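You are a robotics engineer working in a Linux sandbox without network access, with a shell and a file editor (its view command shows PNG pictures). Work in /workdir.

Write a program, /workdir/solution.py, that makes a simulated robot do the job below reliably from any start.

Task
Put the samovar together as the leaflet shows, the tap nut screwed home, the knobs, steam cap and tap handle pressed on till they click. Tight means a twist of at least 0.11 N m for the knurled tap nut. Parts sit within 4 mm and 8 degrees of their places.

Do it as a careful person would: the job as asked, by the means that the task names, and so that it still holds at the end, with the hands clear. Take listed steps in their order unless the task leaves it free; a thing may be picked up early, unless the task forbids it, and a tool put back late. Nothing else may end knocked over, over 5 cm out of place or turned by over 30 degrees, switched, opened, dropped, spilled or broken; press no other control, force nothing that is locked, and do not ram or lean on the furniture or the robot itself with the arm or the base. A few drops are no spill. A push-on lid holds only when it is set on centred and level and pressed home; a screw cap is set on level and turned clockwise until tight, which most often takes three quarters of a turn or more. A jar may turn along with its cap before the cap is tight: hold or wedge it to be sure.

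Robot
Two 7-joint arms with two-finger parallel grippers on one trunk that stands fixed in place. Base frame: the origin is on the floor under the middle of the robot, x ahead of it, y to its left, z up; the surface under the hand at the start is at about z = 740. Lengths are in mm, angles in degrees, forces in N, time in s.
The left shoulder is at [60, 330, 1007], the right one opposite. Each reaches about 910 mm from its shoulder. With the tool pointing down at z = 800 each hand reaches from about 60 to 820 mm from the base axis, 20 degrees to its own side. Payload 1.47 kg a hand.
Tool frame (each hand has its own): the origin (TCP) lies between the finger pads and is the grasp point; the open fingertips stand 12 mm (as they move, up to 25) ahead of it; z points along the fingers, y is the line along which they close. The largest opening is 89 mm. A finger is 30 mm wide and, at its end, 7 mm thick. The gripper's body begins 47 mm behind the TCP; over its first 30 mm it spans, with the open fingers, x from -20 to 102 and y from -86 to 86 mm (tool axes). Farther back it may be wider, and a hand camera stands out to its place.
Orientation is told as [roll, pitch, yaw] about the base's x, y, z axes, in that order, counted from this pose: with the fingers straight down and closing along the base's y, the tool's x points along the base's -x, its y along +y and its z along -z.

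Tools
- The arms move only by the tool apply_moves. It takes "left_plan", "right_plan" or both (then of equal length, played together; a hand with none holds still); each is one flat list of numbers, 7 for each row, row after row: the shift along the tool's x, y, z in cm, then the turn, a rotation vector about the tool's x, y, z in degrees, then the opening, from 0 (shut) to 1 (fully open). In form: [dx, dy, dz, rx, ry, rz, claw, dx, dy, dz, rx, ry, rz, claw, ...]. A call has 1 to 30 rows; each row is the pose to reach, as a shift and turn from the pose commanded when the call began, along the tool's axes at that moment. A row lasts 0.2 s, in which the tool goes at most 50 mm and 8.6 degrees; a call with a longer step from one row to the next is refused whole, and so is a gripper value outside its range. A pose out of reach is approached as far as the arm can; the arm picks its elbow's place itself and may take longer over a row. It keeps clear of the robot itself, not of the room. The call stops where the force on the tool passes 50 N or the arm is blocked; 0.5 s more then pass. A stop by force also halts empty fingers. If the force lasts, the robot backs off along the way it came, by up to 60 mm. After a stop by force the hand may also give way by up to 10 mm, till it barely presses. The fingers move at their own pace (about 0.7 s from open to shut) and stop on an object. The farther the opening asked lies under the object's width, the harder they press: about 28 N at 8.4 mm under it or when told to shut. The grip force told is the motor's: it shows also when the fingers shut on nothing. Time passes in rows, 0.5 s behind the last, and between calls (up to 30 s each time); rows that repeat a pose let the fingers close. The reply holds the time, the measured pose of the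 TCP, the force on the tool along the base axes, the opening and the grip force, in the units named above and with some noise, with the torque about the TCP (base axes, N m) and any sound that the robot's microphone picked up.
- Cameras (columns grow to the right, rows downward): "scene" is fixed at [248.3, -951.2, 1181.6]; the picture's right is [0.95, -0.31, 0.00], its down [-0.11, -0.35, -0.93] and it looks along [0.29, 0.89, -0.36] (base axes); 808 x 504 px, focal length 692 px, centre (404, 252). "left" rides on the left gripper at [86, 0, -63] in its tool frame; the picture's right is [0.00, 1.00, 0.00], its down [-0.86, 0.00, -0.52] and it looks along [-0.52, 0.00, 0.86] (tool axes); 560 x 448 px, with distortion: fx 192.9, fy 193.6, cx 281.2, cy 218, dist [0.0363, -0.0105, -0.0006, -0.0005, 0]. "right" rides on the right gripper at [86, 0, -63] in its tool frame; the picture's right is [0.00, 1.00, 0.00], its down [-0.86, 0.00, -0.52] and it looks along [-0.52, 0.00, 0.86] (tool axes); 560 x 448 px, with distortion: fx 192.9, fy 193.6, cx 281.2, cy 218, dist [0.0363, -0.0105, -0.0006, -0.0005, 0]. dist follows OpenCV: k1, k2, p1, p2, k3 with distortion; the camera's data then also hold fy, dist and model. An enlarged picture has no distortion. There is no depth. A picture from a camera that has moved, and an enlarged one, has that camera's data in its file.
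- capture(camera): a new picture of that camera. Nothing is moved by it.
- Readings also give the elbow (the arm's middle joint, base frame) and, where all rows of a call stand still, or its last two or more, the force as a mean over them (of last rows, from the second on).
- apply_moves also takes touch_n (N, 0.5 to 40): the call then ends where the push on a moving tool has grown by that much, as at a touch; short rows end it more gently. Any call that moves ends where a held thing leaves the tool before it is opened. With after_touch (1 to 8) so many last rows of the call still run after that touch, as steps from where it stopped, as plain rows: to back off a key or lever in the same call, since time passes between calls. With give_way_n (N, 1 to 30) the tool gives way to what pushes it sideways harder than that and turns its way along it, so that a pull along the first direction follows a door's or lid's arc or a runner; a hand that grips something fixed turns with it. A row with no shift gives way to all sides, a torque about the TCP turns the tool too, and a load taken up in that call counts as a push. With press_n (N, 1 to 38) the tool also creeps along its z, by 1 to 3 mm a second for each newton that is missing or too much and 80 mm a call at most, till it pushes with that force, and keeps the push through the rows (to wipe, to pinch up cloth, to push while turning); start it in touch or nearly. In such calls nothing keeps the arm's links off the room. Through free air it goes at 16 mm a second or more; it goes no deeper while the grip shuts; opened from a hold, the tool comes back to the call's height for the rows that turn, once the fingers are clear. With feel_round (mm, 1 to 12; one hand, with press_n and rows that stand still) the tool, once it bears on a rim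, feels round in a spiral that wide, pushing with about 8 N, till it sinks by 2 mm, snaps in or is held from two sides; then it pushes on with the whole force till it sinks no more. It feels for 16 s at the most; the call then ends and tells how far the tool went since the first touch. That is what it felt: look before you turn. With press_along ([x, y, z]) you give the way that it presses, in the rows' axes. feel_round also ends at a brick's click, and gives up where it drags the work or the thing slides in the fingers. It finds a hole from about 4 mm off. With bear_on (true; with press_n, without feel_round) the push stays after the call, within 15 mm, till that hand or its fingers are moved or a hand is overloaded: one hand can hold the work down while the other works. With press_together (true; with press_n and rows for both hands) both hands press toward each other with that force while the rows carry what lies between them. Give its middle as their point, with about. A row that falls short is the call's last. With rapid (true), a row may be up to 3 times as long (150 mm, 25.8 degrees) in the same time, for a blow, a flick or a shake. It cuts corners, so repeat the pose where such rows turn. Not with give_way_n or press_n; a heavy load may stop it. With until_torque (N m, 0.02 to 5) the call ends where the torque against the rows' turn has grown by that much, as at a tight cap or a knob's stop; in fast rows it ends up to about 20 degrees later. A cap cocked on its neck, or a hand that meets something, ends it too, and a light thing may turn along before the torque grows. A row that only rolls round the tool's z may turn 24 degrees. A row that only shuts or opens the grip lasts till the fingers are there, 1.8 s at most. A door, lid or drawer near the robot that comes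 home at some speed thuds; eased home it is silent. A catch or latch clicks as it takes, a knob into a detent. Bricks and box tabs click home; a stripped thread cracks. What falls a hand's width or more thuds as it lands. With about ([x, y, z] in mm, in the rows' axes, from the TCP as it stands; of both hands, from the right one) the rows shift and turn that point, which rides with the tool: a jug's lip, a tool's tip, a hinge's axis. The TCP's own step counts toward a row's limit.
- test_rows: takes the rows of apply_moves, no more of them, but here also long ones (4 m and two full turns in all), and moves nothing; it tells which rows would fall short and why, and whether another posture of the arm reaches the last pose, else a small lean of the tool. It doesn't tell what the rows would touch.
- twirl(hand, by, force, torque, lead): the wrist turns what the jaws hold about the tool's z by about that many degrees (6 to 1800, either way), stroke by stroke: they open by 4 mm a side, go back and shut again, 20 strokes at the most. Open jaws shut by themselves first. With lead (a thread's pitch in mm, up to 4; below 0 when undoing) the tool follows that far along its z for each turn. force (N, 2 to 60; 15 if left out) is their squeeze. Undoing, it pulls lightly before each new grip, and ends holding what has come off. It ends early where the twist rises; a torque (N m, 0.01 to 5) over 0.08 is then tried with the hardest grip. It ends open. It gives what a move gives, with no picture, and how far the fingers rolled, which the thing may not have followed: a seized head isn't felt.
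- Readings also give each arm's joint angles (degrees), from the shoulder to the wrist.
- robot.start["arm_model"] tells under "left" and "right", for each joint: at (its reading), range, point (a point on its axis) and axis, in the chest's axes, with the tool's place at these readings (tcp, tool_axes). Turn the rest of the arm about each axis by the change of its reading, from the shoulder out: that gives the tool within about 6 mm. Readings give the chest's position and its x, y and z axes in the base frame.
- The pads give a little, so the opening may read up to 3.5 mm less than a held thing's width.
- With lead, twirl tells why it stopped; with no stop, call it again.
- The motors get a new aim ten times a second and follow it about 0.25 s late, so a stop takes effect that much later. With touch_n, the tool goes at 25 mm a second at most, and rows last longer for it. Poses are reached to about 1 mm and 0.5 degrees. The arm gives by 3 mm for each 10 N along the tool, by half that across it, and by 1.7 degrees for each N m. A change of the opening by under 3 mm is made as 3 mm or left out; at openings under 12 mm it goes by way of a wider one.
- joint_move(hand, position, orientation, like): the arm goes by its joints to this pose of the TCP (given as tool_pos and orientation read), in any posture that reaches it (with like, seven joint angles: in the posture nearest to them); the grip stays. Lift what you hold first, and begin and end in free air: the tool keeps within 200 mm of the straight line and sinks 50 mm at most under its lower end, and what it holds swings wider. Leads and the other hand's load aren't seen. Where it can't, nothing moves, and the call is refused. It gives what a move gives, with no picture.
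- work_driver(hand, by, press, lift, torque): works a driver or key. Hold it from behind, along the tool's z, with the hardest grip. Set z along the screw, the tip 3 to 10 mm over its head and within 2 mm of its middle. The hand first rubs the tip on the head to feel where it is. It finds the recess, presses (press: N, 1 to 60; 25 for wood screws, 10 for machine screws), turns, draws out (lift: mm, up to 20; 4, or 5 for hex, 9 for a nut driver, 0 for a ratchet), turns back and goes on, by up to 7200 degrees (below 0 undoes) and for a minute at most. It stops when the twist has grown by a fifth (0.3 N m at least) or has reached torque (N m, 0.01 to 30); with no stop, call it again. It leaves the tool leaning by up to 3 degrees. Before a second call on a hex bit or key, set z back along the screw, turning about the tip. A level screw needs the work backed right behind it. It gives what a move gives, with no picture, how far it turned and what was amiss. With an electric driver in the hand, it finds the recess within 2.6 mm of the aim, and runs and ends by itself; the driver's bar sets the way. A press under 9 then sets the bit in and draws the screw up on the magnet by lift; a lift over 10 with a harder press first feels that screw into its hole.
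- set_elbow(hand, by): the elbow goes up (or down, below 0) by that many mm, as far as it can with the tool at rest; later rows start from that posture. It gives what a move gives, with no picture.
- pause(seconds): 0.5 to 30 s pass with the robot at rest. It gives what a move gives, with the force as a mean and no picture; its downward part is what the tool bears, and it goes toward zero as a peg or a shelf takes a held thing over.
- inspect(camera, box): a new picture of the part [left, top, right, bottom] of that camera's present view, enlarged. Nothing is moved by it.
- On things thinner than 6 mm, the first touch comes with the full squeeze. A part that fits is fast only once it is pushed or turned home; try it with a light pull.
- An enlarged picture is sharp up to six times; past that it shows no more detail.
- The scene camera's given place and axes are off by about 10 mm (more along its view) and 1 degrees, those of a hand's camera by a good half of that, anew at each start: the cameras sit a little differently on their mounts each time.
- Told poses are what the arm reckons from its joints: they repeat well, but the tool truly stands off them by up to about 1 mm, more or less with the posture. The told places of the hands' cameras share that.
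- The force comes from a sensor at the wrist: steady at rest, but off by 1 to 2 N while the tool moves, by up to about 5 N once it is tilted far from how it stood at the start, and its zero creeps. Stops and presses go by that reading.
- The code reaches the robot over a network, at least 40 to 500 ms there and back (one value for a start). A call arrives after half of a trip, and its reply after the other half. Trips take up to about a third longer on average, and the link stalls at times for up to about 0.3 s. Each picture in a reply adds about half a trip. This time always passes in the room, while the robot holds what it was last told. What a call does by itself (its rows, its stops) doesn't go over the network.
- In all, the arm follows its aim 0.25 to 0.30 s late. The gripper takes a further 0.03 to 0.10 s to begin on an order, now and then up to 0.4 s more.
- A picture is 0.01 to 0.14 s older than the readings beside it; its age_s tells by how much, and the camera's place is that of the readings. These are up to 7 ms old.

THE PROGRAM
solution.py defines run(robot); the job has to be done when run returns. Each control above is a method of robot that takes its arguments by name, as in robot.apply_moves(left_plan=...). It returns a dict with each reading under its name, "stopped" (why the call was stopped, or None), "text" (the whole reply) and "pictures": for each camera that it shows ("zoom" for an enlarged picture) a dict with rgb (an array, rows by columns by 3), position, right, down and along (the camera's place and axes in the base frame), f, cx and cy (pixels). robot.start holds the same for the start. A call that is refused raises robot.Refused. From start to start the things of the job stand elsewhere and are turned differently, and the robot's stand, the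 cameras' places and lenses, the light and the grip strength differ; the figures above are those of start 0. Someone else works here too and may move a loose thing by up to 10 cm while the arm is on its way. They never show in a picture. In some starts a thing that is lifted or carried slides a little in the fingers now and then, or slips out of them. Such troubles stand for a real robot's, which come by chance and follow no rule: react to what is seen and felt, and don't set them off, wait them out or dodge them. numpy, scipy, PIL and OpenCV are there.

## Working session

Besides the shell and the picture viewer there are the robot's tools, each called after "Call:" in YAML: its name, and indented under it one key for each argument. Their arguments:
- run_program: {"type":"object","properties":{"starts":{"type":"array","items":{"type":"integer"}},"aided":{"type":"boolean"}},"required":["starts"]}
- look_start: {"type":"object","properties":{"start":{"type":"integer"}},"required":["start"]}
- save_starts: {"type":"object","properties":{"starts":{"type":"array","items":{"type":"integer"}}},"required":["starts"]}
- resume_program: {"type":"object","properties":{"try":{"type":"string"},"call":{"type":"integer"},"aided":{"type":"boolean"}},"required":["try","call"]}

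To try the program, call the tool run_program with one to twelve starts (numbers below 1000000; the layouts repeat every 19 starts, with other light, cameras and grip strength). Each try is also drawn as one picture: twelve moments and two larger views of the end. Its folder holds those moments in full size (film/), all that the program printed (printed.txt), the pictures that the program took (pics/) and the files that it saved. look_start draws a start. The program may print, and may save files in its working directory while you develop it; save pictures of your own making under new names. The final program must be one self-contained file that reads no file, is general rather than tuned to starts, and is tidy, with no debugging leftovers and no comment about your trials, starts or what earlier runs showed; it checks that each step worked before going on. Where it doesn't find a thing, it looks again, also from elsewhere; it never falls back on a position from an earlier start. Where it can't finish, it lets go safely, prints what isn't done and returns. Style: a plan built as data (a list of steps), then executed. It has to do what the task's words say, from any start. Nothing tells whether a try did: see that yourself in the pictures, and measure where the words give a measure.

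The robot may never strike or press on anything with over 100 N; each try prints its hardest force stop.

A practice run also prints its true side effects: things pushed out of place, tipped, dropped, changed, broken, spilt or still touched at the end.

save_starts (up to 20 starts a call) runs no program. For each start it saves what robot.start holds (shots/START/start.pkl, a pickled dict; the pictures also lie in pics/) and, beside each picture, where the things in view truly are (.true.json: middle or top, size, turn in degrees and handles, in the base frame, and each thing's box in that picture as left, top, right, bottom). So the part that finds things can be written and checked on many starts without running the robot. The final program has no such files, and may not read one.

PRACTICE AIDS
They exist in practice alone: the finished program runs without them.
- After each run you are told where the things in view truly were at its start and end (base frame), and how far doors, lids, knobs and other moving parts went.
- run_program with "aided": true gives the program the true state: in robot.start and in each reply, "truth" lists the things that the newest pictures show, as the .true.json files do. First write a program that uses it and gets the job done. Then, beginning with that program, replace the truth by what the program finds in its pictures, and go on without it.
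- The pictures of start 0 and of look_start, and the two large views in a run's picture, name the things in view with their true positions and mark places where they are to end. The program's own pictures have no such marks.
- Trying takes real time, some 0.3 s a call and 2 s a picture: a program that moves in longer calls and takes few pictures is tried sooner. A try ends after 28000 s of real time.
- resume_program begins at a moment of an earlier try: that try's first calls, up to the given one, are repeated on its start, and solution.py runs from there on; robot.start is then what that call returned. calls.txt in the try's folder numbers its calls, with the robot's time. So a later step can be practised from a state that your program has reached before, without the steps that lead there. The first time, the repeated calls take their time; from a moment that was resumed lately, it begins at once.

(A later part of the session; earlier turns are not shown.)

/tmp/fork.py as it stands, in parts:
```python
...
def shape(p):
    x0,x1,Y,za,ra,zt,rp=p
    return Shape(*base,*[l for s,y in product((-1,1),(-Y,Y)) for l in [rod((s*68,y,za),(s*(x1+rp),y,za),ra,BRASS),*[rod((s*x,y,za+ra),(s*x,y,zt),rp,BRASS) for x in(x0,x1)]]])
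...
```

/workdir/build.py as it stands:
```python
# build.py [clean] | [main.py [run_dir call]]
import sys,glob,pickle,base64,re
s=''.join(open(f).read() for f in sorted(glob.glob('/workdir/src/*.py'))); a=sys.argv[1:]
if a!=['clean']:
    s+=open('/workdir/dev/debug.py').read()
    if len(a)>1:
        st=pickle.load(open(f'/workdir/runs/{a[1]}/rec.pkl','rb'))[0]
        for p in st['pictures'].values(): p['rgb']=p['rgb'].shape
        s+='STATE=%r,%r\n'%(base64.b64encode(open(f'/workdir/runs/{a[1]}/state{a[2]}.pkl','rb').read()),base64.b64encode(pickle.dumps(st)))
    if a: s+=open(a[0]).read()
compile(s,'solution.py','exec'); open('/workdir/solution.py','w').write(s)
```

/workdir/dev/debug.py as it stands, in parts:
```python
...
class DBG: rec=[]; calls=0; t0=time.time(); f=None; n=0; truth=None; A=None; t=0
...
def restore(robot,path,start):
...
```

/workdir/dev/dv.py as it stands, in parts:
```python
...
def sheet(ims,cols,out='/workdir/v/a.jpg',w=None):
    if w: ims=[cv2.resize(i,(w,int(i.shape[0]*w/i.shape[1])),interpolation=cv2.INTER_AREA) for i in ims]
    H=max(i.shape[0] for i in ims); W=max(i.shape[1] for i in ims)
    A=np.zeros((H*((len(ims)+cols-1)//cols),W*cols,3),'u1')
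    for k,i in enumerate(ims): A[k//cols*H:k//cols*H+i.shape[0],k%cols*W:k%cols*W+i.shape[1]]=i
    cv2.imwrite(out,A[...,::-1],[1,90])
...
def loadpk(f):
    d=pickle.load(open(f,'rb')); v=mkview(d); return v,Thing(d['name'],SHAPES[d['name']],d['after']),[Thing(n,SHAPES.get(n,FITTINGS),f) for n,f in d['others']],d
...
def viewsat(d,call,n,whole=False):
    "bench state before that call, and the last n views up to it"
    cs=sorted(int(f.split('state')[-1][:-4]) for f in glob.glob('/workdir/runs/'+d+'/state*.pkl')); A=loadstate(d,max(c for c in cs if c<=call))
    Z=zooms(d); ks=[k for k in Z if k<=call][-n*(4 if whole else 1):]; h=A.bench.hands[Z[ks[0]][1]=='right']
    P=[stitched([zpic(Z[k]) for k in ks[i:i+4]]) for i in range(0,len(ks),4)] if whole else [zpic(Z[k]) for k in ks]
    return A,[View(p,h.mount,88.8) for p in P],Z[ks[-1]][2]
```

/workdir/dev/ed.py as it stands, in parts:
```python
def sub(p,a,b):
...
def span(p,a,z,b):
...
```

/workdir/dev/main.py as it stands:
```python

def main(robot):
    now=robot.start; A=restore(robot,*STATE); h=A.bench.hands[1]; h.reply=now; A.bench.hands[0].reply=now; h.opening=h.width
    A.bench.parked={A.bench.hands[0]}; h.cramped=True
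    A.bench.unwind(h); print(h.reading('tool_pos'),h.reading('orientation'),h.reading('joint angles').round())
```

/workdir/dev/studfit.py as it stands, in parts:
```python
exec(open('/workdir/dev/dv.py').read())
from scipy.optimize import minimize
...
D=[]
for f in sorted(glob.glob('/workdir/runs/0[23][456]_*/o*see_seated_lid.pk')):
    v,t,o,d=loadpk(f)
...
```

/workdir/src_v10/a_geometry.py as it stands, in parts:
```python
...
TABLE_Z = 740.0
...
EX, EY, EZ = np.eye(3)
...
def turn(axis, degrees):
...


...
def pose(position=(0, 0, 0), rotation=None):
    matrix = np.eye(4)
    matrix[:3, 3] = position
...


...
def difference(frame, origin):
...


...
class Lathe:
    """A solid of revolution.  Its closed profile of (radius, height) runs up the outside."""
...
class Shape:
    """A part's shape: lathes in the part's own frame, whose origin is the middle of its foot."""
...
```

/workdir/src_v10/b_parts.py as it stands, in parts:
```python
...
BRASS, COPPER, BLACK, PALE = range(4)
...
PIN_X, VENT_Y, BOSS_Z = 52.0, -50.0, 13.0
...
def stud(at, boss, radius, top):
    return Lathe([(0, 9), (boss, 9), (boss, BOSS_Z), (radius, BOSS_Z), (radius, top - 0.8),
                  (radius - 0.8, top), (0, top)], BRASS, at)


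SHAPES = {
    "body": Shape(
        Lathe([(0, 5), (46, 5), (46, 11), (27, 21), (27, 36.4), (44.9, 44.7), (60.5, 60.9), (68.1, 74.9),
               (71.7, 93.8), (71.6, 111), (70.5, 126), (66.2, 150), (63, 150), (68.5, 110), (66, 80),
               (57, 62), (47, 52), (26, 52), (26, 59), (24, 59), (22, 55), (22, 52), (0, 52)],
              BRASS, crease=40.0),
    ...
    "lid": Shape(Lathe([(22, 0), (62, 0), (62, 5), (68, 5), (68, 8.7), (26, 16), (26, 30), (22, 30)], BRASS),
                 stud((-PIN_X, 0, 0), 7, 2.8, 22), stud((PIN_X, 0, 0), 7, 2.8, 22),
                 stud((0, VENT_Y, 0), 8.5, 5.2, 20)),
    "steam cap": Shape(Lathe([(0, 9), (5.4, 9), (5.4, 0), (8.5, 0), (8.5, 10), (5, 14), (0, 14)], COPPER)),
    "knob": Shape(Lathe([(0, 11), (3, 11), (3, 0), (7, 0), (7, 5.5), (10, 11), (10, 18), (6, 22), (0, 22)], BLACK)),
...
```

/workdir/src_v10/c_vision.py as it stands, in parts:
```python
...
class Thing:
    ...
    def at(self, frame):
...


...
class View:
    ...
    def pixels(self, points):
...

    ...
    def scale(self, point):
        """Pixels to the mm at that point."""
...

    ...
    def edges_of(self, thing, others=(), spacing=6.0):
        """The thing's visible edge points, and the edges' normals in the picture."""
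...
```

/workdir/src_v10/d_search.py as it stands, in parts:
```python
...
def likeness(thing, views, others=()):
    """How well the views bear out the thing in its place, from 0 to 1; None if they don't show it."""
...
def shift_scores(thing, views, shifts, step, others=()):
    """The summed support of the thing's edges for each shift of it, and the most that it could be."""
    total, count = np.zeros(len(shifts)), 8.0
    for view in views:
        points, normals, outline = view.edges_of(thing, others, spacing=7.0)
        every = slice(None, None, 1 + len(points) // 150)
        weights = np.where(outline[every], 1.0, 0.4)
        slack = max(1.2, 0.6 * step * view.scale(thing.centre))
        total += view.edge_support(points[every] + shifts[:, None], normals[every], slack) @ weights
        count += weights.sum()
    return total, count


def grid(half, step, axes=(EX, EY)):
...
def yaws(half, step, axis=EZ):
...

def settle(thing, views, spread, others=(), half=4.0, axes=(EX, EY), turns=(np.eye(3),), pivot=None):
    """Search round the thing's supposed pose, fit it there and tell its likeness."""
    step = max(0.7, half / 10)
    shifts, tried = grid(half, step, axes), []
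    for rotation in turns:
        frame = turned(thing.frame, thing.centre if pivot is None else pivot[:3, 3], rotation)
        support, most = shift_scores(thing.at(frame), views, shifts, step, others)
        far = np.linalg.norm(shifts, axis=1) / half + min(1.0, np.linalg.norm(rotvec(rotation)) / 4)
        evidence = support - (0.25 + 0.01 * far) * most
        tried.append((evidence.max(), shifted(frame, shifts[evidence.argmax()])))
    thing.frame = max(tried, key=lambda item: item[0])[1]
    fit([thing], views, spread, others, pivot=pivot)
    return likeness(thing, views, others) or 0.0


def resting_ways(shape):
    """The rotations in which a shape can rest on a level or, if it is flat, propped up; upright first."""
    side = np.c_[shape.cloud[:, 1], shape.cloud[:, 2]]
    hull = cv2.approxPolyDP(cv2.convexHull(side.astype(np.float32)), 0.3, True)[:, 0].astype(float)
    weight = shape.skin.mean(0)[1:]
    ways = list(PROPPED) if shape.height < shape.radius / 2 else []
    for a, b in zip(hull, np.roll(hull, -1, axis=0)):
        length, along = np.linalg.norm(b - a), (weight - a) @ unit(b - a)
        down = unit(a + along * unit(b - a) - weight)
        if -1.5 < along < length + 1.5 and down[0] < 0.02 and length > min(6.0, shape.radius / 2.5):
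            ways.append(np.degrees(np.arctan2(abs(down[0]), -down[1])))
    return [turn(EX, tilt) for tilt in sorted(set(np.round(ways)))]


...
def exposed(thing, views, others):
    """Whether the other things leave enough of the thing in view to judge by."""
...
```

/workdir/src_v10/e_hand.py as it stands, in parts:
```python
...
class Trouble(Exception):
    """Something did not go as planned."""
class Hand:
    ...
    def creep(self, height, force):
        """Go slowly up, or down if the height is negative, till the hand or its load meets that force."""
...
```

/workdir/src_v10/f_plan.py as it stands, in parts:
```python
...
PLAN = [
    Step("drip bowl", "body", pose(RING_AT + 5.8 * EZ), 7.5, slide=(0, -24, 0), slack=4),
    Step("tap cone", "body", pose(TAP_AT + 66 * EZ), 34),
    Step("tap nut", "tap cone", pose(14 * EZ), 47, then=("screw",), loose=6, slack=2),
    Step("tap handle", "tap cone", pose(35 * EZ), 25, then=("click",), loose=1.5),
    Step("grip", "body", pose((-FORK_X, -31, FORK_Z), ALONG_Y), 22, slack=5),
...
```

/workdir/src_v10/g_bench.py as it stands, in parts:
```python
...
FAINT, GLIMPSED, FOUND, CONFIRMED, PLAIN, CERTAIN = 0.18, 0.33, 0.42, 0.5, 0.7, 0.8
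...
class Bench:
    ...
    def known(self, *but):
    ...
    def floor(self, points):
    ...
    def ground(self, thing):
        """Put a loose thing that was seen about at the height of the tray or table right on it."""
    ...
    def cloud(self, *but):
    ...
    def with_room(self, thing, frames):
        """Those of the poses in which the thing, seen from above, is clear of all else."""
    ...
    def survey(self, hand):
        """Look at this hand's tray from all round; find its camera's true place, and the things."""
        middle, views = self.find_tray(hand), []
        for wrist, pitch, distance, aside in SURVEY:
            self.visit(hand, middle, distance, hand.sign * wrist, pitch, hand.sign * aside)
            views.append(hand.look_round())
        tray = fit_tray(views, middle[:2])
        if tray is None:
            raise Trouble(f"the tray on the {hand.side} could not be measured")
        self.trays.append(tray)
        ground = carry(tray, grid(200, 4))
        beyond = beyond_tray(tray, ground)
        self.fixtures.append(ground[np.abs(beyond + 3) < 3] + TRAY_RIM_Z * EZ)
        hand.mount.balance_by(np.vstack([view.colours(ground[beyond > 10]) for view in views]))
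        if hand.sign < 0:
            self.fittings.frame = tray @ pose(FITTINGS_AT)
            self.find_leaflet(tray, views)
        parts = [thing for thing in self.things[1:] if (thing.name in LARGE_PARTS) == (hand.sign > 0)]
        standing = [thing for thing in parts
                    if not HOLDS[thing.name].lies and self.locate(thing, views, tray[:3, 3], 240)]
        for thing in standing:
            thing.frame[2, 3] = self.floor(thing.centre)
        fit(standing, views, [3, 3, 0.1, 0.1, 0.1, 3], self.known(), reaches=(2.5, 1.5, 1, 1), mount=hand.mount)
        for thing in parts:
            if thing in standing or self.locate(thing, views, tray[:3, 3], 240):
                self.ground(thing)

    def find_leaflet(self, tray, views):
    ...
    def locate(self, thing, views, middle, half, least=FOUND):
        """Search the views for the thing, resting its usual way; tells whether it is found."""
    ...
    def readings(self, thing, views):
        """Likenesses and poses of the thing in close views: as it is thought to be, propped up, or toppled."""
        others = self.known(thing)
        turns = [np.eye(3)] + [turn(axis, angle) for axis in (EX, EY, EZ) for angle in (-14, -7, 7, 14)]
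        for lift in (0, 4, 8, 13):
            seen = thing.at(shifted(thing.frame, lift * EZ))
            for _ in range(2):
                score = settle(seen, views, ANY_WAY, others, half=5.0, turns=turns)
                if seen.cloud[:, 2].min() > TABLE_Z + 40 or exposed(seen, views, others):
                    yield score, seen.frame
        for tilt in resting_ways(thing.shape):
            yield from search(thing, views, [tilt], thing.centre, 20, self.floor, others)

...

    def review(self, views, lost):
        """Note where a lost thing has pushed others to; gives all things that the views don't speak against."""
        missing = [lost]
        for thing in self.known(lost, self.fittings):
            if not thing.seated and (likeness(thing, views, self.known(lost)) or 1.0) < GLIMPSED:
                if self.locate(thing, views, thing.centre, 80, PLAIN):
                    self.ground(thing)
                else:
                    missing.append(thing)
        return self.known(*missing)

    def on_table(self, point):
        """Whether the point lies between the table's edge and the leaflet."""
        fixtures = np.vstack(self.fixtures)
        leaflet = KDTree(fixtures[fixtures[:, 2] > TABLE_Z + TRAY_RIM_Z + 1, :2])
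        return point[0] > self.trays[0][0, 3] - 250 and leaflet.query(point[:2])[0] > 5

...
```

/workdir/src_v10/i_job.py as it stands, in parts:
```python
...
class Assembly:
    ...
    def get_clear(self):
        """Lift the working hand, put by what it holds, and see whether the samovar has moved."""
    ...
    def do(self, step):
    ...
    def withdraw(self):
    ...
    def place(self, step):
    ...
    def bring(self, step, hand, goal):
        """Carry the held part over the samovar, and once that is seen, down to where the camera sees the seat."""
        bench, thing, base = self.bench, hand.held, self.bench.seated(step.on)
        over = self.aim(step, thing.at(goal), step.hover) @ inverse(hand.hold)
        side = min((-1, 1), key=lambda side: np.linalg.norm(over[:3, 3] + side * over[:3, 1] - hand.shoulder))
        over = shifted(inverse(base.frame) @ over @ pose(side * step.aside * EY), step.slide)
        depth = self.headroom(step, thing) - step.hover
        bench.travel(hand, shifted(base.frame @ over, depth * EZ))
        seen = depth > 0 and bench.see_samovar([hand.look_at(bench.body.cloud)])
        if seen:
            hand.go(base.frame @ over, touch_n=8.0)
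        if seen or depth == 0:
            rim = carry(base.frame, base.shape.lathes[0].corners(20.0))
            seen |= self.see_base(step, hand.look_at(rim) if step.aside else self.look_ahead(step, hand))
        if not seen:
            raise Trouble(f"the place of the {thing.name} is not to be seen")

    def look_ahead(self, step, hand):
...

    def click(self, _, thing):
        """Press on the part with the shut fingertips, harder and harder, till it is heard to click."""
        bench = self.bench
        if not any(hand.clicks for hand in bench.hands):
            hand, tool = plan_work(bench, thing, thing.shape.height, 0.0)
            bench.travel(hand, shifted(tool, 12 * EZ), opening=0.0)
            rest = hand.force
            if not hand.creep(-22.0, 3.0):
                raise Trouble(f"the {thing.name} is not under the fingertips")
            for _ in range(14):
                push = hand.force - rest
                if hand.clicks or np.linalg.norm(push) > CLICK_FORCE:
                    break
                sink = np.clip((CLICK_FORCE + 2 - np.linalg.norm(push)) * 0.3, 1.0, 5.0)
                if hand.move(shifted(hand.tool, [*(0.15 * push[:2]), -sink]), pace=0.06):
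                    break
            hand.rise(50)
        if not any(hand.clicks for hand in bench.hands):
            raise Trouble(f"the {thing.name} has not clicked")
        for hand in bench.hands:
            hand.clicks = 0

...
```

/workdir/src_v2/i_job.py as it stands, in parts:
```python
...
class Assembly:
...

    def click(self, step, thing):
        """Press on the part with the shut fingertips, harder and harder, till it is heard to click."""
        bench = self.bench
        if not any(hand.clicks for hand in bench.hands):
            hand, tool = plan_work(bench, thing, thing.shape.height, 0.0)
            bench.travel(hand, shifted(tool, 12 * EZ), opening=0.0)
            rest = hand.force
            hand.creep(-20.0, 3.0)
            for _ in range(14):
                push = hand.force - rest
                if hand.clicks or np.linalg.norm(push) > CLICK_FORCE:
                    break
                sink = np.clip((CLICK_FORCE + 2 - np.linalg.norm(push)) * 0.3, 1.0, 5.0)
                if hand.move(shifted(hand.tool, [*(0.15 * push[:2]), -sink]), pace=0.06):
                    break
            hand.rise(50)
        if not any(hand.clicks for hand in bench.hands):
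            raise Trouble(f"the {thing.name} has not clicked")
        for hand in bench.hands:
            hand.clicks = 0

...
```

```bash
cd /workdir && python3 - <<'E'
import sys; sys.path.insert(0,'dev')
from ed import *
sub('src/b_parts.py',"""(radius, top - 0.8),
                  (radius - 0.8, top), (0, top)]""","""(radius, top - 1.2),
                  (radius - 1, top), (0, top)]""")
sub('src/b_parts.py',"""stud((-PIN_X, 0, 0), 7, 2.8, 22), stud((PIN_X, 0, 0), 7, 2.8, 22),
                 stud((0, VENT_Y, 0), 8.5, 5.2, 20)),""","""stud((-PIN_X, 0, 0), 7, 3, 23), stud((PIN_X, 0, 0), 7, 3, 23), stud((0, VENT_Y, 0), 9, 5.4, 21)),""")
E
cat dev/ed.py | head -12; git -C /workdir status 2>/dev/null | head -1
cat > dev/yawtest.py <<'E'
exec(open('/workdir/dev/dv.py').read())
import inspect
src=open('/workdir/src/d_search.py').read(); a=src.index('def settle'); z=src.index('def resting_ways')
part=int(sys.argv[1]); res=[]
fs=sorted(glob.glob('/workdir/runs/0[23][456]_*/o*see_seated_lid.pk'))[part::2]
t0=time.time()
for f in fs:
    if time.time()-t0>520: break
    v,t,o,d=loadpk(f)
    if v.scale(t.centre)<5: continue
    studs=Shape(*SHAPES['lid'].lathes[1:]); occ=o+[Thing('l',Shape(SHAPES['lid'].lathes[0]),t.frame)]
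    sc=[(shift_scores(Thing('s',studs,t.frame@pose(rotation=turn(EZ,a))),[v],grid(.7,.7),.7,occ),a) for a in np.arange(-14,14.1,1)]
    (sup,most),a0=max(sc,key=lambda e:e[0][0].max())
    if sup.max()/most<.4: print('skip',f[-45:],round(sup.max()/most,2)); continue
    true=t.frame@pose(rotation=turn(EZ,a0)); row=[]
    for bar in (.25,.12):
        exec(src[a:z].replace('(0.25 + 0.01',f'({bar} + 0.01'))
        for e in (0,(-6,6)[len(res)%2]):
            s=t.at(true@pose((1,-1,0),turn(EZ,e))); settle(s,[v],[2,2,.01,.01,.01,2.51],o,half=4.,turns=yaws(10,1)); row.append(difference(s.frame,true)[5])
    res.append(row)
    if np.abs(row).max()>1.5: print(f[-45:],a0,round(sup.max()/most,2),np.array(row),flush=True)
R=np.abs(res); print(len(R),(R>1.5).sum(0))
E
export OMP_NUM_THREADS=1; (python3 dev/yawtest.py 0 > /tmp/v.txt 2>&1 & python3 dev/yawtest.py 1 > /tmp/p.txt 2>&1; wait); cat /tmp/v.txt /tmp/p.txt | cut -c1-120
```

```text
def sub(p,a,b):
    p='/workdir/'+p; s=open(p).read(); assert s.count(a)==1,(p,a,s.count(a)); open(p,'w').write(s.replace(a,b))
def span(p,a,z,b):
    "replace from a up to (not including) z; z=None: to the end"
    p='/workdir/'+p; s=open(p).read(); assert s.count(a)==1,(p,a,s.count(a)); i=s.index(a); j=len(s) if z is None else s.index(z,i+1); open(p,'w').write(s[:i]+b+s[j:])
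/runs/025_start205/o463_112_see_seated_lid.pk 6.0 0.81 [  0.72 -14.57 -10.92 -10.95]
/runs/025_start205/o467_116_see_seated_lid.pk 10.0 0.76 [ 0.48  0.49  0.48 15.83]
/runs/025_start209/o429_100_see_seated_lid.pk -1.0 0.7 [ 0.54  0.54 10.67  0.54]
/runs/025_start209/o455_107_see_seated_lid.pk 1.0 0.79 [-0.81 16.36 -0.81 16.36]
r/runs/026_start163/o381_85_see_seated_lid.pk 0.0 0.66 [-4.07 -4.07 -4.07 -4.07]
r/runs/034_start228/o367_99_see_seated_lid.pk 1.0 0.72 [-2.04 -2.04 -2.04 -2.04]
skip /runs/034_start232/o554_139_see_seated_lid.pk 0.0
skip /runs/034_start232/o593_147_see_seated_lid.pk 0.0
skip /runs/034_start232/o633_155_see_seated_lid.pk 0.0
/runs/034_start240/o566_142_see_seated_lid.pk 12.0 0.82 [-0.33 -0.33 -4.08 -4.07]
skip /runs/034_start240/o570_148_see_seated_lid.pk 0.12
/runs/034_start243/o400_102_see_seated_lid.pk -7.0 0.75 [ 0.09 15.41  0.09 12.34]
63 [2 5 5 7]
/runs/025_start210/o602_124_see_seated_lid.pk -12.0 0.79 [ 0.58 13.01  5.57 13.01]
r/runs/026_start150/o368_77_see_seated_lid.pk 1.0 0.79 [-0.87 15.84 -0.87 15.84]
/runs/026_start158/o558_154_see_seated_lid.pk -7.0 0.64 [7.23 0.11 7.23 0.11]
/runs/026_start158/o562_158_see_seated_lid.pk -7.0 0.67 [6.94 6.94 6.94 6.94]
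/runs/034_start224/o593_136_see_seated_lid.pk 1.0 0.67 [1.65 1.58 1.65 1.58]
/runs/034_start232/o662_160_see_seated_lid.pk 0.0 0.72 [-3.13 15.64 -3.13 15.64]
r/runs/034_start239/o365_89_see_seated_lid.pk 3.0 0.72 [3.11 3.11 3.11 3.11]
r/runs/034_start239/o369_93_see_seated_lid.pk 12.0 0.77 [-1.6 -1.6 -1.6 -1.6]
/runs/034_start240/o555_137_see_seated_lid.pk -1.0 0.79 [-3.18 -3.18 -3.18 -3.18]
skip /runs/034_start240/o568_145_see_seated_lid.pk 0.26
r/runs/034_start241/o355_90_see_seated_lid.pk 1.0 0.76 [ -0.53 -13.63  -0.53 -13.63]
/runs/034_start243/o432_114_see_seated_lid.pk 7.0 0.78 [ -7.11 -11.08  -7.11  -7.11]
/runs/034_start243/o436_118_see_seated_lid.pk 10.0 0.81 [-7.87 -0.83 -7.87 -0.83]
61 [ 9 10 10 10]
```

```bash
cd /workdir && python3 - <<'E'
import sys; sys.path.insert(0,'dev')
from ed import *
sub('src/d_search.py',"""        weights = np.where(outline[every], 1.0, 0.4)
        slack""","""        weights = np.where(outline[every], 1.0, 0.4) * every.step
        slack""")
E
export OMP_NUM_THREADS=1; (python3 dev/yawtest.py 0 > /tmp/v.txt 2>&1 & python3 dev/yawtest.py 1 > /tmp/p.txt 2>&1; wait); cat /tmp/v.txt /tmp/p.txt | grep -v skip | cut -c1-120
```

```text
r/runs/026_start163/o381_85_see_seated_lid.pk 0.0 0.66 [2.98 2.98 2.98 2.98]
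r/runs/034_start228/o367_99_see_seated_lid.pk 1.0 0.72 [-2.36 -2.36 -2.36 -2.36]
63 [2 2 2 2]
/runs/034_start224/o593_136_see_seated_lid.pk 1.0 0.67 [1.65 1.58 1.65 1.58]
/runs/034_start232/o662_160_see_seated_lid.pk 0.0 0.72 [-3.13 -3.13 -3.13 -3.13]
r/runs/034_start239/o365_89_see_seated_lid.pk 3.0 0.72 [3.11 3.11 3.11 3.11]
r/runs/034_start239/o369_93_see_seated_lid.pk 12.0 0.77 [-1.6 -1.6 -1.6 -1.6]
61 [4 4 4 4]
```

```bash
cd /workdir && cat > /tmp/a.py <<'E'
exec(open('/workdir/dev/dv.py').read())
ims=[]
for f in '026_start163/o381_85 034_start228/o367_99 034_start232/o662_160 034_start239/o365_89 034_start232/o554_139 034_start232/o593_147 034_start232/o633_155 034_start224/o593_136'.split():
    v,t,o,d=loadpk(f'/workdir/runs/{f}_see_seated_lid.pk'); t.frame=d['before']
    s=settle(t,[v],[2,2,.01,.01,.01,2.51],o,half=4.,turns=yaws(10,1)); print(f,round(s,2),difference(t.frame,d['before']))
    im=(255*(v.rgb/255.)**.8).astype('u1'); P,n,oo=v.edges_of(t,o)
    for q in v.pixels(P): cv2.circle(im,(int(q[0]),int(q[1])),2,(0,120,255),-1)
    ims.append(im)
sheet(ims,4,w=450)
E
OMP_NUM_THREADS=1 python3 /tmp/a.py; grep '!\|== state' runs/034_start232/log.txt | cut -c1-140 | sed -n '4,22p'
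```

```text
026_start163/o381_85 0.73 [ 1.25 -0.39 -0.   -0.    0.   -0.53]
034_start228/o367_99 0.87 [ 0.95 -0.15 -0.   -0.    0.    2.91]
034_start232/o662_160 0.48 [ 3.86 -0.26  0.    0.   -0.    2.8 ]
034_start239/o365_89 0.66 [ 0.74  0.23 -0.   -0.    0.    0.84]
034_start232/o554_139 0.0 [-0.76 -0.04  0.   -0.    0.    0.  ]
034_start232/o593_147 0.0 [-1.45  0.07  0.    0.    0.    0.  ]
034_start232/o633_155 0.57 [-1.62 -0.43  0.   -0.    0.   -0.  ]
034_start224/o593_136 0.64 [-0.68 -1.06 -0.   -0.   -0.   -0.17]
[107 220s r640] !  slid tap nut [ 0.01  0.01  3.62 -0.01 -2.89  0.01]
[169 377s r889] == state tap handle
[185 435s r1004] !! trouble in place the fingers missed the tap handle, or took more than that
[250 561s r1229] !  slid grip [0.2  0.02 1.29 0.   0.   0.03]
[373 926s r1851] !! trouble in place no hand can take the tap handle to its place
[445 1030s r1976] == state grip
[465 1058s r2013] == state grip
[483 1092s r2048] == state fire tube
[500 1118s r2084] == state basket
[517 1153s r2126] == state lid
[541 1198s r2182] == state steam cap
[554 1228s r2213] !! trouble in place the place of the steam cap is not to be seen
[593 1296s r2292] !! trouble in place the place of the steam cap is not to be seen
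[651 1393s r2415] == state knob
[679 1435s r2480] == state knob
[707 1475s r2541] == state crown
[721 1502s r2572] == state teapot
[738 1529s r2607] == state strainer
[754 1559s r2642] == state teapot lid
```

View /workdir/v/a.jpg

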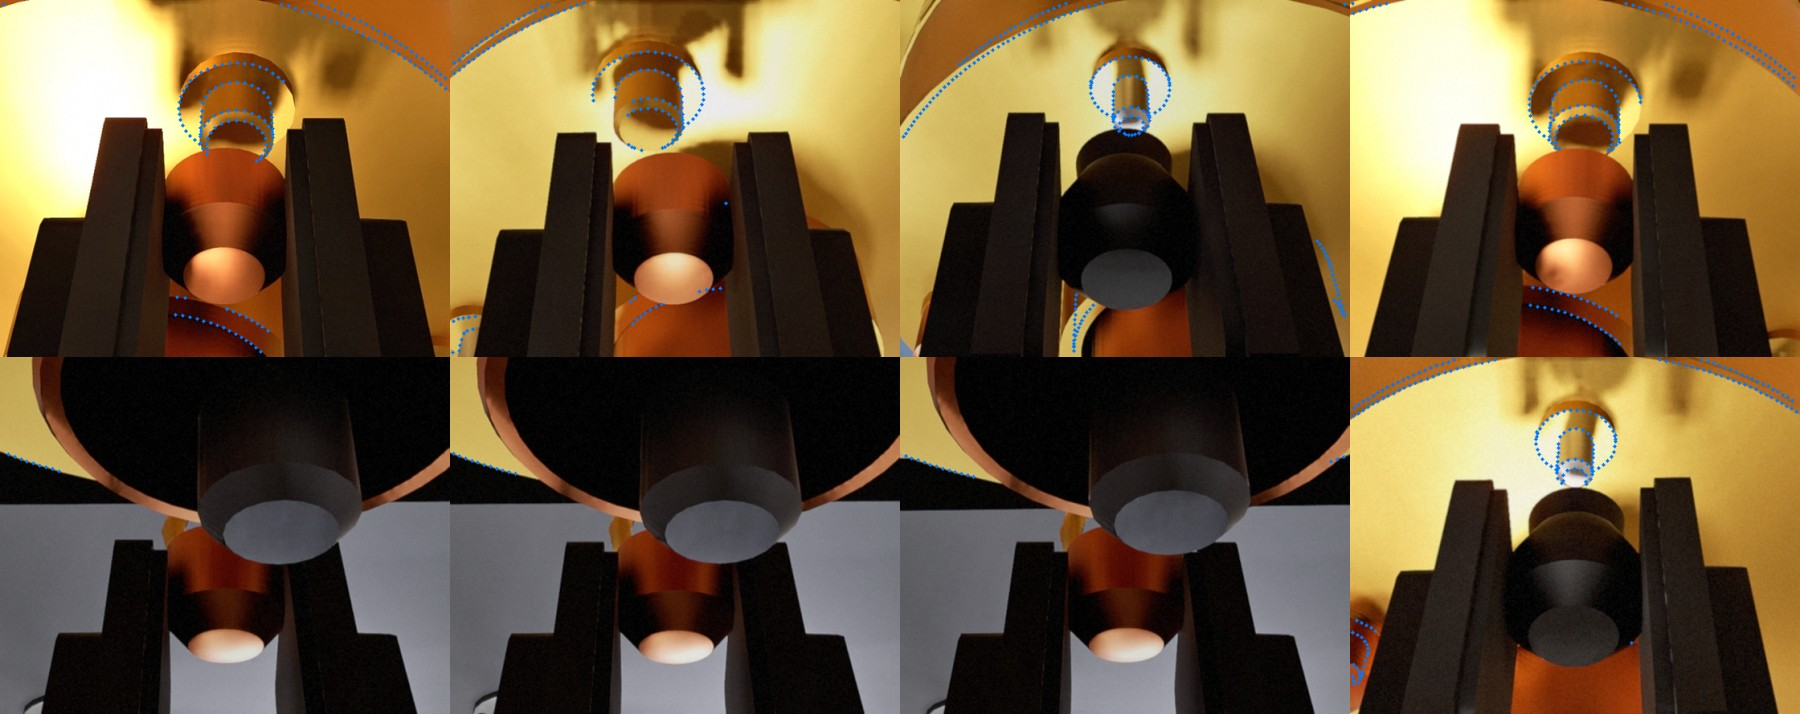

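```bash
cd /workdir && python3 - <<'E'
import sys; sys.path.insert(0,'dev')
from ed import *
sub('src/i_job.py',"""        if not seen:
            raise Trouble(f"the place of""","""        if not seen:
            hand.shunned.append(hand.tool)
            raise Trouble(f"the place of""")
E
./lg 034_start232 169 445 'see readings|see_s|^\[[0-9]+\] [rl] .*w 88|search (body|[^t])' | grep -v '^\[[0-9]*\] [rl] [0-9]* .*w \(5[01]\|3[0-9]\|4[0-9]\|2[0-9]\|1[0-9]\)\.[0-9] 0\.[0-9]' | cut -c1-150 | grep -E 'plan|!|pick|w [0-9.]+ 2[0-9]\.[0-9] j7 [-0-9.]+ $' | awk '!/\] [rl] /||/\] [rl] 1 /' | head -50; cd runs/034_start232; ls o1[78]*jpg o2[0-2]*jpg | tr '\n' ' '
```

```text
[177] plan tap handle right cost 12.4 tilt 10>10 open 46 to [414.5 -339.68 755.88]
[180] see pick tap handle 0.6 [0.69 -0.21 -0.04 0.07 0. 0.09] at [314.34 -428.19 755.84] lean 103.0 err 
[182] r 1 [351.7,-411.5,776.4] [0.2,10.0,-155.8] F [-0.9,0.4,4.8] w 0.0 22.8 j7 -76.2 
[185] !! trouble in place the fingers missed the tap handle,or took more than that
[239] plan grip right cost 9.9 tilt -10>-10 open 82 to [274.33 -180.66 748.9]
[242] see pick grip 0.65 [-1.38 -0.64 0.07 -0.02 -0. -0.17] at [280.4 -372.25 752.97] lean 90.0 err 
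[244] r 1 [278.8,-404.4,771.3] [-0.3,-10.2,-173.6] F [-1.6,0.0,3.1] Tz 0.05 w 62.1 27.4 j7 -31.6 
[245] see pick grip 0.65 [0.66 0.35 0.02 -0.12 -0.01 0.06] at [281.14 -372.57 752.98] lean 89.9 err 
[247] r 1 [279.0,-404.2,814.1] [-0.2,-10.2,-173.7] F [-0.7,-0.2,-0.3] w 62.1 27.6 j7 -34.8 
[250] ! slid grip [0.2 0.02 1.29 0. 0. 0.03]
[262] plan steam cap right cost 5.8 tilt -18>-18 open 37 to [524.91 -185.18 740.]
[266] see pick steam cap 0.97 [-0.05 0.33 -0.01 0. -0. -0.] at [403.48 -417.4 743.99] lean 0.0 err 
[268] r 1 [402.9,-418.8,773.5] [0.0,-18.0,92.6] F [-0.6,-0.2,-0.1] w 16.8 27.3 j7 52.7 
[269] see pick steam cap 0.9 [0.51 0.08 -0. -0. 0. 0.] at [403.35 -417.35 743.99] lean 0.0 err 
[286] plan knob right cost 0.8 tilt 0>0 open 40 to [356.21 18.93 740.]
[290] see pick knob 0.88 [0.2 -0.43 -0. 0. 0. 0.] at [373.13 -347.2 744.] lean 0.0 err 
[292] r 1 [373.0,-347.6,773.9] [0.0,0.0,-53.5] F [-0.8,-0.4,0.1] Tz 0.03 w 19.7 27.9 j7 -136.6 
[293] see pick knob 0.76 [0.56 0.8 0. 0.01 0.01 -0.] at [373.41 -346.6 744.] lean 0.0 err 
[311] plan grip left cost 4.7 tilt 0>0 open 82 to [310.54 -32.45 748.9]
[317] see pick grip 0.84 [0.18 -1.1 0.1 -0.07 0.07 1.95] at [262.71 -336.99 753.] lean 90.1 err 
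[319] l 1 [276.2,-307.9,769.6] [0.1,0.0,134.9] F [-0.1,0.4,-0.3] w 62.1 27.7 j7 19.1 
[320] see pick grip 0.8 [-1.4 1.01 0.18 -0.22 0.23 -1.71] at [260.65 -336.64 753.18] lean 90.4 err 
[322] l 1 [276.4,-307.9,801.7] [0.1,0.0,134.9] F [0.1,0.5,-0.7] w 62.1 28.2 j7 21.0 
[343] r 1 [383.4,-418.0,871.5] [0.0,14.9,30.0] F [-0.7,-0.2,-0.1] w 0.0 20.0 j7 109.3 
[351] plan tap handle right cost 6.4 tilt -33>62 open 52 to [430.51 -443.07 745.18]
[354] see pick tap handle 0.63 [-1.35 -1.45 -0.03 -0.1 -0.11 0.34] at [371.04 -416.93 755.86] lean 103.0 err 
[356] r 1 [392.8,-398.7,774.1] [0.0,-32.6,-140.4] F [-0.6,0.1,-0.3] Tz 0.04 w 31.3 28.0 j7 -14.1 
[357] see pick tap handle 0.61 [-0.1 -0.04 -0.23 0.43 -0.21 -0.28] at [370.9 -416.93 755.62] lean 102.5 err 
[373] !! trouble in place no hand can take the tap handle to its place
[422] plan tap handle right cost 1.7 tilt -0>0 open 26 to [332.54 -95.03 841.]
[425] see pick tap handle 0.88 [0.45 -0.09 -0. -0.01 0.01 0.13] at [431. -441.03 744.] lean 0.0 err 
[427] r 1 [430.4,-441.1,789.1] [0.1,-0.2,133.3] F [-0.6,-0.1,-0.1] w 5.5 27.0 j7 32.1 
[428] see pick tap handle 0.87 [-0.21 1.18 -0. 0.01 -0. -4.26] at [430.4 -440.22 744.] lean 0.0 err 
[445] plan grip right cost 2.0 tilt -0>0 open 38 to [423.06 6.22 870.]
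o177_25_readings_taphandle.jpg o177_26_readings_taphandle.jpg o177_27_readings_taphandle.jpg o177_28_readings_taphandle.jpg o177_29_readings_taphandle.jpg o177_30_readings_taphandle.jpg o177_31_readings_taphandle.jpg o177_32_readings_taphandle.jpg o180_33_pick_taphandle.jpg ls: cannot access 'o2[0-2]*jpg': No such file or directory
```

```bash
cd /workdir && python3 - <<'E'
import sys; sys.path.insert(0,'dev')
from ed import *
sub('src/g_bench.py',"""        for thing in parts:
            if thing in standing or self.locate(thing, views, tray[:3, 3], 240):
                self.ground(thing)
""","""        for thing in standing:
            if (likeness(thing, views, self.known()) or 0.0) < PLAIN:
                thing.frame = None
        for thing in parts:
            if thing.frame is not None or self.locate(thing, views, tray[:3, 3], 240):
                self.ground(thing)
""")
sub('src/g_bench.py','''"""Look at this hand's tray from all round; find its camera's true place, and the things."""''',
'''"""Look at this hand's tray from all round: find the things, by them its camera's true place, and
        then once more those that are not plain to see.
        """''')
sub('src/g_bench.py',"""                if seen.cloud[:, 2].min() > TABLE_Z + 40 or exposed(seen, views, others):
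                    yield score, seen.frame
""","""                height = seen.cloud[:, 2].min() - self.floor(seen.centre)
                hovers = height > 3 and self.with_room(thing, [seen.frame])
                if height > 38 or exposed(seen, views, others):
                    yield score * (0.75 if hovers else 1.0), seen.frame
""")
span('src/g_bench.py',"    def review(self, views, lost):","    def on_table(",'''    def review(self, views, lost):
        """Note where a lost thing has pushed others to; gives the things that it is not to be mistaken for."""
        unsure = [lost]
        for thing in (thing for thing in self.known(lost, self.fittings) if not thing.seated):
            score = likeness(thing, views, self.known(lost)) or 1.0
            if score < GLIMPSED and self.locate(thing, views, thing.centre, 80, PLAIN):
                self.ground(thing)
                score = PLAIN
            if score < (PLAIN if thing.shape.radius < lost.shape.radius else GLIMPSED):
                unsure.append(thing)
        return self.known(*unsure)

''')
sub('src/i_job.py','''    def click(self, _, thing):
        """Press on the part with the shut fingertips, harder and harder, till it is heard to click."""
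        bench = self.bench
''','''    def click(self, step, thing):
        """Press on the part with the shut fingertips, harder and harder, till it is heard to click.

        One that has failed to click is looked at and placed anew.
        """
        bench, thing = self.bench, thing if thing.seated else self.place(step)
''')
sub('src/i_job.py','''            if not hand.creep(-22.0, 3.0):
                raise Trouble(f"the {thing.name} is not under the fingertips")
            for _ in range(14):
''','''            for _ in range(14 if hand.creep(-22.0, 3.0) else 0):
''')
sub('src/i_job.py','''        if not any(hand.clicks for hand in bench.hands):
            raise Trouble(f"the {thing.name} has not clicked")
''','''        if not any(hand.clicks for hand in bench.hands):
            thing.seated, thing.astray = False, True
            raise Trouble(f"the {thing.name} has not clicked")
''')
E
cat dev/expo.py; cat > /tmp/a.py <<'E'
exec(open('/workdir/dev/dv.py').read())
S=[]
for call,at in ((410,(498.3,-166.3,754)),(432,(507.9,-131,754)),(526,(505.9,-127.8,754))):
    A,V,_=viewsat('034_start240',call,3); S.append((V,pose(at,turn(EX,180))))
for r,ch,dp in ((5.4,0,9),(5.7,0,9),(5.7,.8,9),(5.6,1,9),(5.6,1,10),(5.6,1,8.5),(5.5,1,9),(5.6,1.3,9),(5.8,1,9)):
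    sh=Shape(Lathe([(0,dp),(r,dp)]+([(r,ch),(r+ch,0)] if ch else [(r,0)])+[(8.5,0),(8.5,10),(5,14),(0,14)],COPPER)); out=[]
    for V,f in S:
        t=Thing('c',sh,f); out+=[settle(t,V,[4,4,2,.3,.3,8],(),half=1.5),t.frame[2,3]-754]
    print(r,ch,dp,np.array(out))
E
OMP_NUM_THREADS=1 python3 /tmp/a.py
```

```text
# expo.py run:side:gain ... : offline survey on the pictures of a clean run, with the exposure changed
exec(open('/workdir/dev/cl.py').read())
ST=pickle.load(open(glob.glob('/workdir/runs/026_start15*/rec.pkl')[0],'rb'))[0]
def fake(d,gain):
    class R: Refused=ValueError; start=ST
    b=Bench(R); Z=list(cpics(d).values()); b.visit=lambda *a:None
    def pic(f):
        p=cpic(f); p['rgb']=np.clip(p['rgb']*gain,0,255).astype('u1'); return p
    for k,h in enumerate(b.hands):
        it=iter(Z[17*k:17*k+17]); h.picture=lambda box,it=it: pic(next(it))
    return b
if __name__=='__main__':
  for a in sys.argv[1:]:
    d,side,gain=a.split(':'); b=fake(d,float(gain)); h=b.hands[int(side)]; V=[]; lr=h.look_round; h.look_round=lambda:(V.append(lr()),V[-1])[1]
    try: b.survey(h)
    except Exception as e: print(a,'EXC',repr(e)); continue
    print(a,'bal',h.mount.balance,'tray',b.trays[0][:2,3],'mount',difference(h.mount.error,pose()),'leaflet',[(len(f),f.min(0).round(),f.max(0).round()) for f in b.fixtures[3:]])
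    print('   ',*[f"{t.name} "+('MISSING' if t.frame is None else '%.2f@%d,%d'%(likeness(t,V,b.known()),*t.centre[:2]))+';' for t in b.things[1:] if (t.name in LARGE_PARTS)==(side=='0')],flush=True)
    sheet([draw(v,b.known(),1,1) for v in V],2,out=f'/workdir/v/e_{d[-3:]}_{side}_{gain}.jpg',w=800)
5.4 0 9 [0.82 2.56 0.84 2.33 0.83 1.36]
5.7 0 9 [0.89 2.36 0.92 2.14 0.89 1.16]
5.7 0.8 9 [0.91 2.41 0.93 2.36 0.89 1.34]
5.6 1 9 [0.89 2.41 0.91 2.28 0.88 1.26]
5.6 1 10 [0.89 2.34 0.9  2.22 0.87 1.23]
5.6 1 8.5 [0.89 2.39 0.91 2.25 0.88 1.28]
5.5 1 9 [0.87 2.43 0.89 2.37 0.86 1.26]
5.6 1.3 9 [0.86 2.35 0.87 2.16 0.86 1.19]
5.8 1 9 [0.89 2.35 0.91 2.1  0.89 1.14]
```

```bash
cd /workdir && sed -i 's/(0, 9), (5.4, 9), (5.4, 0), (8.5, 0)/(0, 9), (5.7, 9), (5.7, 0), (8.5, 0)/' src/b_parts.py && export OMP_NUM_THREADS=1; (timeout 570 python3 dev/expo.py 034_start236:1:1 034_start236:0:1 034_start240:1:1 > /tmp/v.txt 2>&1 & timeout 570 python3 dev/expo.py 034_start224:0:1 034_start244:1:1 034_start239:1:1 > /tmp/p.txt 2>&1; wait); cat /tmp/v.txt /tmp/p.txt | sed 's/leaflet.*//'
```

```text
034_start236:1:1 bal [0.97 0.91 0.89] tray [ 560.76 -324.65] mount [ 1.88 -0.67 -0.71  0.15 -0.34  0.02] 
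    basket 0.71@655,-235; strainer 0.85@451,-402; drip bowl 0.77@592,-279; grip 0.80@465,-229; grip 0.70@464,-313; teapot lid 0.85@655,-409; tap cone 0.78@542,-453; tap handle 0.80@583,-445; tap nut 0.92@580,-340; knob 0.88@535,-321; knob 0.79@399,-316; steam cap 0.90@661,-343;
034_start236:0:1 bal [0.91 0.86 0.82] tray [556.65 276.43] mount [ 5.94 -3.64 -3.92  0.08  0.19 -0.12] 
    teapot 0.66@643,316; fire tube 0.79@612,193; lid 0.84@497,334; crown 0.78@468,183;
034_start240:1:1 bal [0.87 0.82 0.83] tray [ 511.32 -324.41] mount [ 0.55  2.36 -7.65  0.33  0.38  0.09] 
    basket 0.70@605,-234; strainer 0.85@605,-319; drip bowl 0.74@542,-279; grip 0.70@449,-274; grip 0.69@390,-225; teapot lid 0.83@611,-427; tap cone 0.71@449,-356; tap handle 0.68@449,-398; tap nut 0.87@392,-430; knob 0.82@538,-408; knob 0.82@336,-312; steam cap 0.95@480,-344;
034_start224:0:1 bal [0.51 0.51 0.51] tray [421.24 349.41] mount [ 2.34 -7.21  5.03 -0.37 -0.36 -0.45] 
    teapot 0.58@507,389; fire tube 0.77@536,252; lid 0.74@360,426; crown 0.71@329,252;
034_start244:1:1 bal [0.86 0.79 0.75] tray [ 460.75 -224.96] mount [-4.82 -1.49 -8.68  0.06  0.27 -0.3 ] 
    basket 0.70@585,-116; strainer 0.85@555,-220; drip bowl 0.76@473,-172; grip 0.79@337,-221; grip 0.69@342,-103; teapot lid 0.86@561,-298; tap cone 0.74@407,-208; tap handle 0.78@446,-334; tap nut 0.90@492,-253; knob 0.89@350,-306; knob 0.85@289,-308; steam cap 0.95@393,-258;
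034_start239:1:1 bal [0.9  0.89 0.92] tray [ 559.8  -324.91] mount [  3.7    2.66 -12.04   0.29  -0.16   0.09] 
    basket 0.61@656,-257; strainer 0.83@654,-320; drip bowl 0.72@591,-280; grip 0.75@464,-284; grip 0.69@464,-230; teapot lid 0.81@654,-410; tap cone 0.72@470,-453; tap handle 0.73@535,-336; tap nut 0.84@460,-323; knob 0.85@578,-355; knob 0.82@387,-327; steam cap 0.86@584,-419;
```

```bash
cd /workdir; ./lg 033_start208 300 521 | grep -E 'plan|!|pick|TOUCH|stopped|thud' | cut -c1-170 | head -30; cat dev/droptest.py
```

```text
[315] !! lies basket lean 166 [269.7 2.32 41.93]
[321] plan basket left cost 7.2 tilt -70>50 open 55 to [464.3 -293.37 759.64]
[327] see pick basket 0.22 [0.79 -2. 0.05 0.29 -0.52 -1.15] at [487.84 -296.72 816.3] lean 158.8 err (([284.17,-649.64,762.86]),90,-97.0)
[414] !! lies basket lean 166 [270.6 1.38 41.91]
[420] plan basket right cost 4.2 tilt -41>60 open 55 to [508.54 -427.85 761.37]
[423] see pick basket 0.21 [1.93 -1.01 -0.12 0.4 0.43 -0.62] at [489.72 -299.83 818.43] lean 164.5 err (([290.02,-650.79,763.81]),90,-97.0)
[504] !! lies basket lean 166 [269.88 2.5 41.95]
[510] plan basket right cost 4.0 tilt 64>-35 open 55 to [502.51 -425.57 761.37]
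[520] see pick basket 0.58 [-1.25 -0.03 0.02 -0.09 -0.24 0.11] at [486.57 -298.81 818.81] lean 166.2 err (([287.65,-651.18,763.91]),90,-97.0)
[521] r 4 t8.0 [469.9,-285.0,811.1] [-0.4,60.0,123.9] F [1.4,0.7,-0.6] Tz -0.18 w 54.5 0.1 j7 131.6 TOUCH3
[521] !! FAILED basket
[521] plan knob left cost 15.5 tilt 18>18 open 29 to [468.31 -28.76 915.]

_pick2,_rows=Assembly.pick,Hand.rows
def main(robot):
    global ATTEMPTS
    ATTEMPTS=6
    rng=np.random.default_rng(int(abs(sum(robot.start['left_tool_pos']))*10)+int(robot.start['pictures']['scene']['rgb'].sum())%1000); had=set()
    def pick(self,tr):
        tr.hand.left=None; _pick2(self,tr)
        if id(tr.thing) not in had and rng.random()<(.6 if tr.thing.name in('lid','teapot') else .27):
            had.add(id(tr.thing)); tr.hand.left=int(rng.choice([1,2,2,3,3,4,5,6,8,10,12,14]))
    def rows(self,tools):
        r=_rows(self,tools); k=getattr(self,'left',None)
        if self.held and k is not None:
            if k<len(tools):
                r+=r[-7:]*max(0,k+4-len(tools)); self.left=None; log('!! TEST drop',self.held.name)
                for j in (k,k+1): r[7*j+6]=min(1,(self.width+12)/FULL_OPENING)
            else: self.left-=len(tools)
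        return r
    Assembly.pick,Hand.rows=pick,rows
    A=DBG.A=Assembly(robot); A.prepare()
    for step in PLAN:
        try: A.do(step)
        except (Trouble,StopIteration) as e:
            print('FAILED',step.part,e); log('!! FAILED',step.part)
            with suppress(Trouble): A.get_clear()
    A.withdraw()
```

```bash
cd /workdir && cat > dev/captest.py <<'E'

def main(robot):
    now=robot.start; A=restore(robot,*STATE); b=A.bench; DBG.calls=378
    for h in b.hands: h.reply=now
    b.parked={b.hands[0]}; b.hands[1].opening=0.
    t=[t for t in b.things if t.name=='steam cap'][0]; t.frame=pose((514,-136,900)); t.astray=True
    A.get_clear()
    for step in PLAN[9:11]: A.do(step)
    A.withdraw(); print('done')
E
python3 build.py dev/captest.py 034_start240 367; sed -n 376,380p runs/034_start240/calls.txt | cut -c1-100
```

```text
376 727.6 s apply_moves
377 730.1 s apply_moves
378 731.8 s apply_moves
379 734.9 s apply_moves
380 735.0 s inspect
```

Call:
resume_program:
  try: "034_start240"
  call: 378

```text
start 240: the program ran to its end; ended at 1056 s after 158 calls; force stops 0; side effects: none; picture: runs/035_start240/film.png
truly, at the start (base frame, mm): samovar body middle [529.0, -14.0, 815.0], turned -82.0 degrees; copper drip bowl middle [542.0, -280.0, 757.0], turned -90.0 degrees; tap cone middle [449.0, -357.0, 767.0], turned 52.0 degrees; wooden handle grip middle [389.0, -226.0, 753.0], turned -3.0 degrees; wooden handle grip middle [449.0, -275.0, 754.0], turned 100.0 degrees; copper fire tube middle [562.0, 202.0, 814.0], turned 113.0 degrees; charcoal basket middle [605.0, -235.0, 782.0], turned -90.0 degrees; samovar lid middle [467.0, 336.0, 759.0], turned -88.0 degrees; samovar crown middle [473.0, 201.0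, 765.0], turned -88.0 degrees; china teapot middle [627.0, 362.0, 779.0], turned 4.0 degrees; tea strainer middle [605.0, -320.0, 766.0], turned -90.0 degrees; china teapot lid middle [611.0, -428.0, 759.0], turned -2.0 degrees; knurled tap nut middle [392.0, -431.0, 750.0], turned 103.0 degrees; tap handle middle [449.0, -400.0, 751.0], turned -2.0 degrees; black lid knob middle [336.0, -313.0, 751.0], turned -167.0 degrees; black lid knob middle [538.0, -409.0, 755.0], turned -60.0 degrees
truly, at the end (base frame, mm): samovar body middle [529.0, -14.0, 815.0], turned -82.0 degrees; copper drip bowl middle [442.0, -28.0, 760.0], turned 84.0 degrees; tap cone middle [465.0, -24.0, 829.0], turned 88.0 degrees; wooden handle grip middle [568.0, 97.0, 870.0], turned -81.0 degrees; wooden handle grip middle [600.0, -109.0, 870.0], turned 98.0 degrees; copper fire tube middle [583.0, -6.0, 862.0], turned 91.0 degrees; charcoal basket middle [584.0, -6.0, 908.0], turned -70.0 degrees; samovar lid middle [583.0, -5.0, 899.0], turned -82.0 degrees; samovar crown middle [473.0, 201.0, 765.0], turned -88.0 degrees; china teapot middle [627.0, 362.0, 779.0], turned 4.0 degrees; tea strainer middle [605.0, -320.0, 766.0], turned -90.0 degrees; china teapot lid middle [611.0, -428.0, 759.0], turned -2.0 degrees; knurled tap nut middle [466.0, -24.0, 826.0], turned 172.0 degrees; tap handle middle [465.0, -24.0, 863.0], turned 99.0 degrees; black lid knob middle [576.0, 46.0, 908.0], turned -84.0 degrees; black lid knob middle [538.0, -409.0, 755.0], turned -60.0 degrees
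done
```

```bash
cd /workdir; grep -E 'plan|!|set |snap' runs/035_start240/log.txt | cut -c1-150
```

```text
[420 792s r1107]   plan steam cap right cost 7.6 tilt 58>-38 open 27 to [ 492.1  -163.32  758.44]
[442 857s r1390]   plan steam cap right cost 16.3 tilt 25>25 open 26 to [ 432.64 -127.48  752.93]
[465 920s r1475]   plan steam cap right cost 3.9 tilt 60>-35 open 37 to [ 552.66 -256.12  758.65]
[487 969s r1549]   plan steam cap right cost 1.0 tilt 0>0 open 37 to [533.72 -12.96 896.99]
[499 992s r1588]   set steam cap proud 0.47
[507 1001s r1613]     r 4  [533.7, -12.7, 936.0] [-0.2, 0.1, 168.1] F [-4.6, -3.0, 13.7] Tz 0.0 w 0.0 22.3 j7 57.3 heard: snap
[508 1003s r1618]   plan knob left cost 3.5 tilt 0>-0 open 40 to [575.12  45.6  896.99]
[524 1036s r1672]   set knob proud 0.48
[533 1049s r1710]     l 5  [575.8, 45.8, 943.4] [-0.7, -0.2, 78.7] F [-2.8, 5.5, 27.8] Tz -0.01 w 0.0 21.6 j7 -42.4 heard: snap
```

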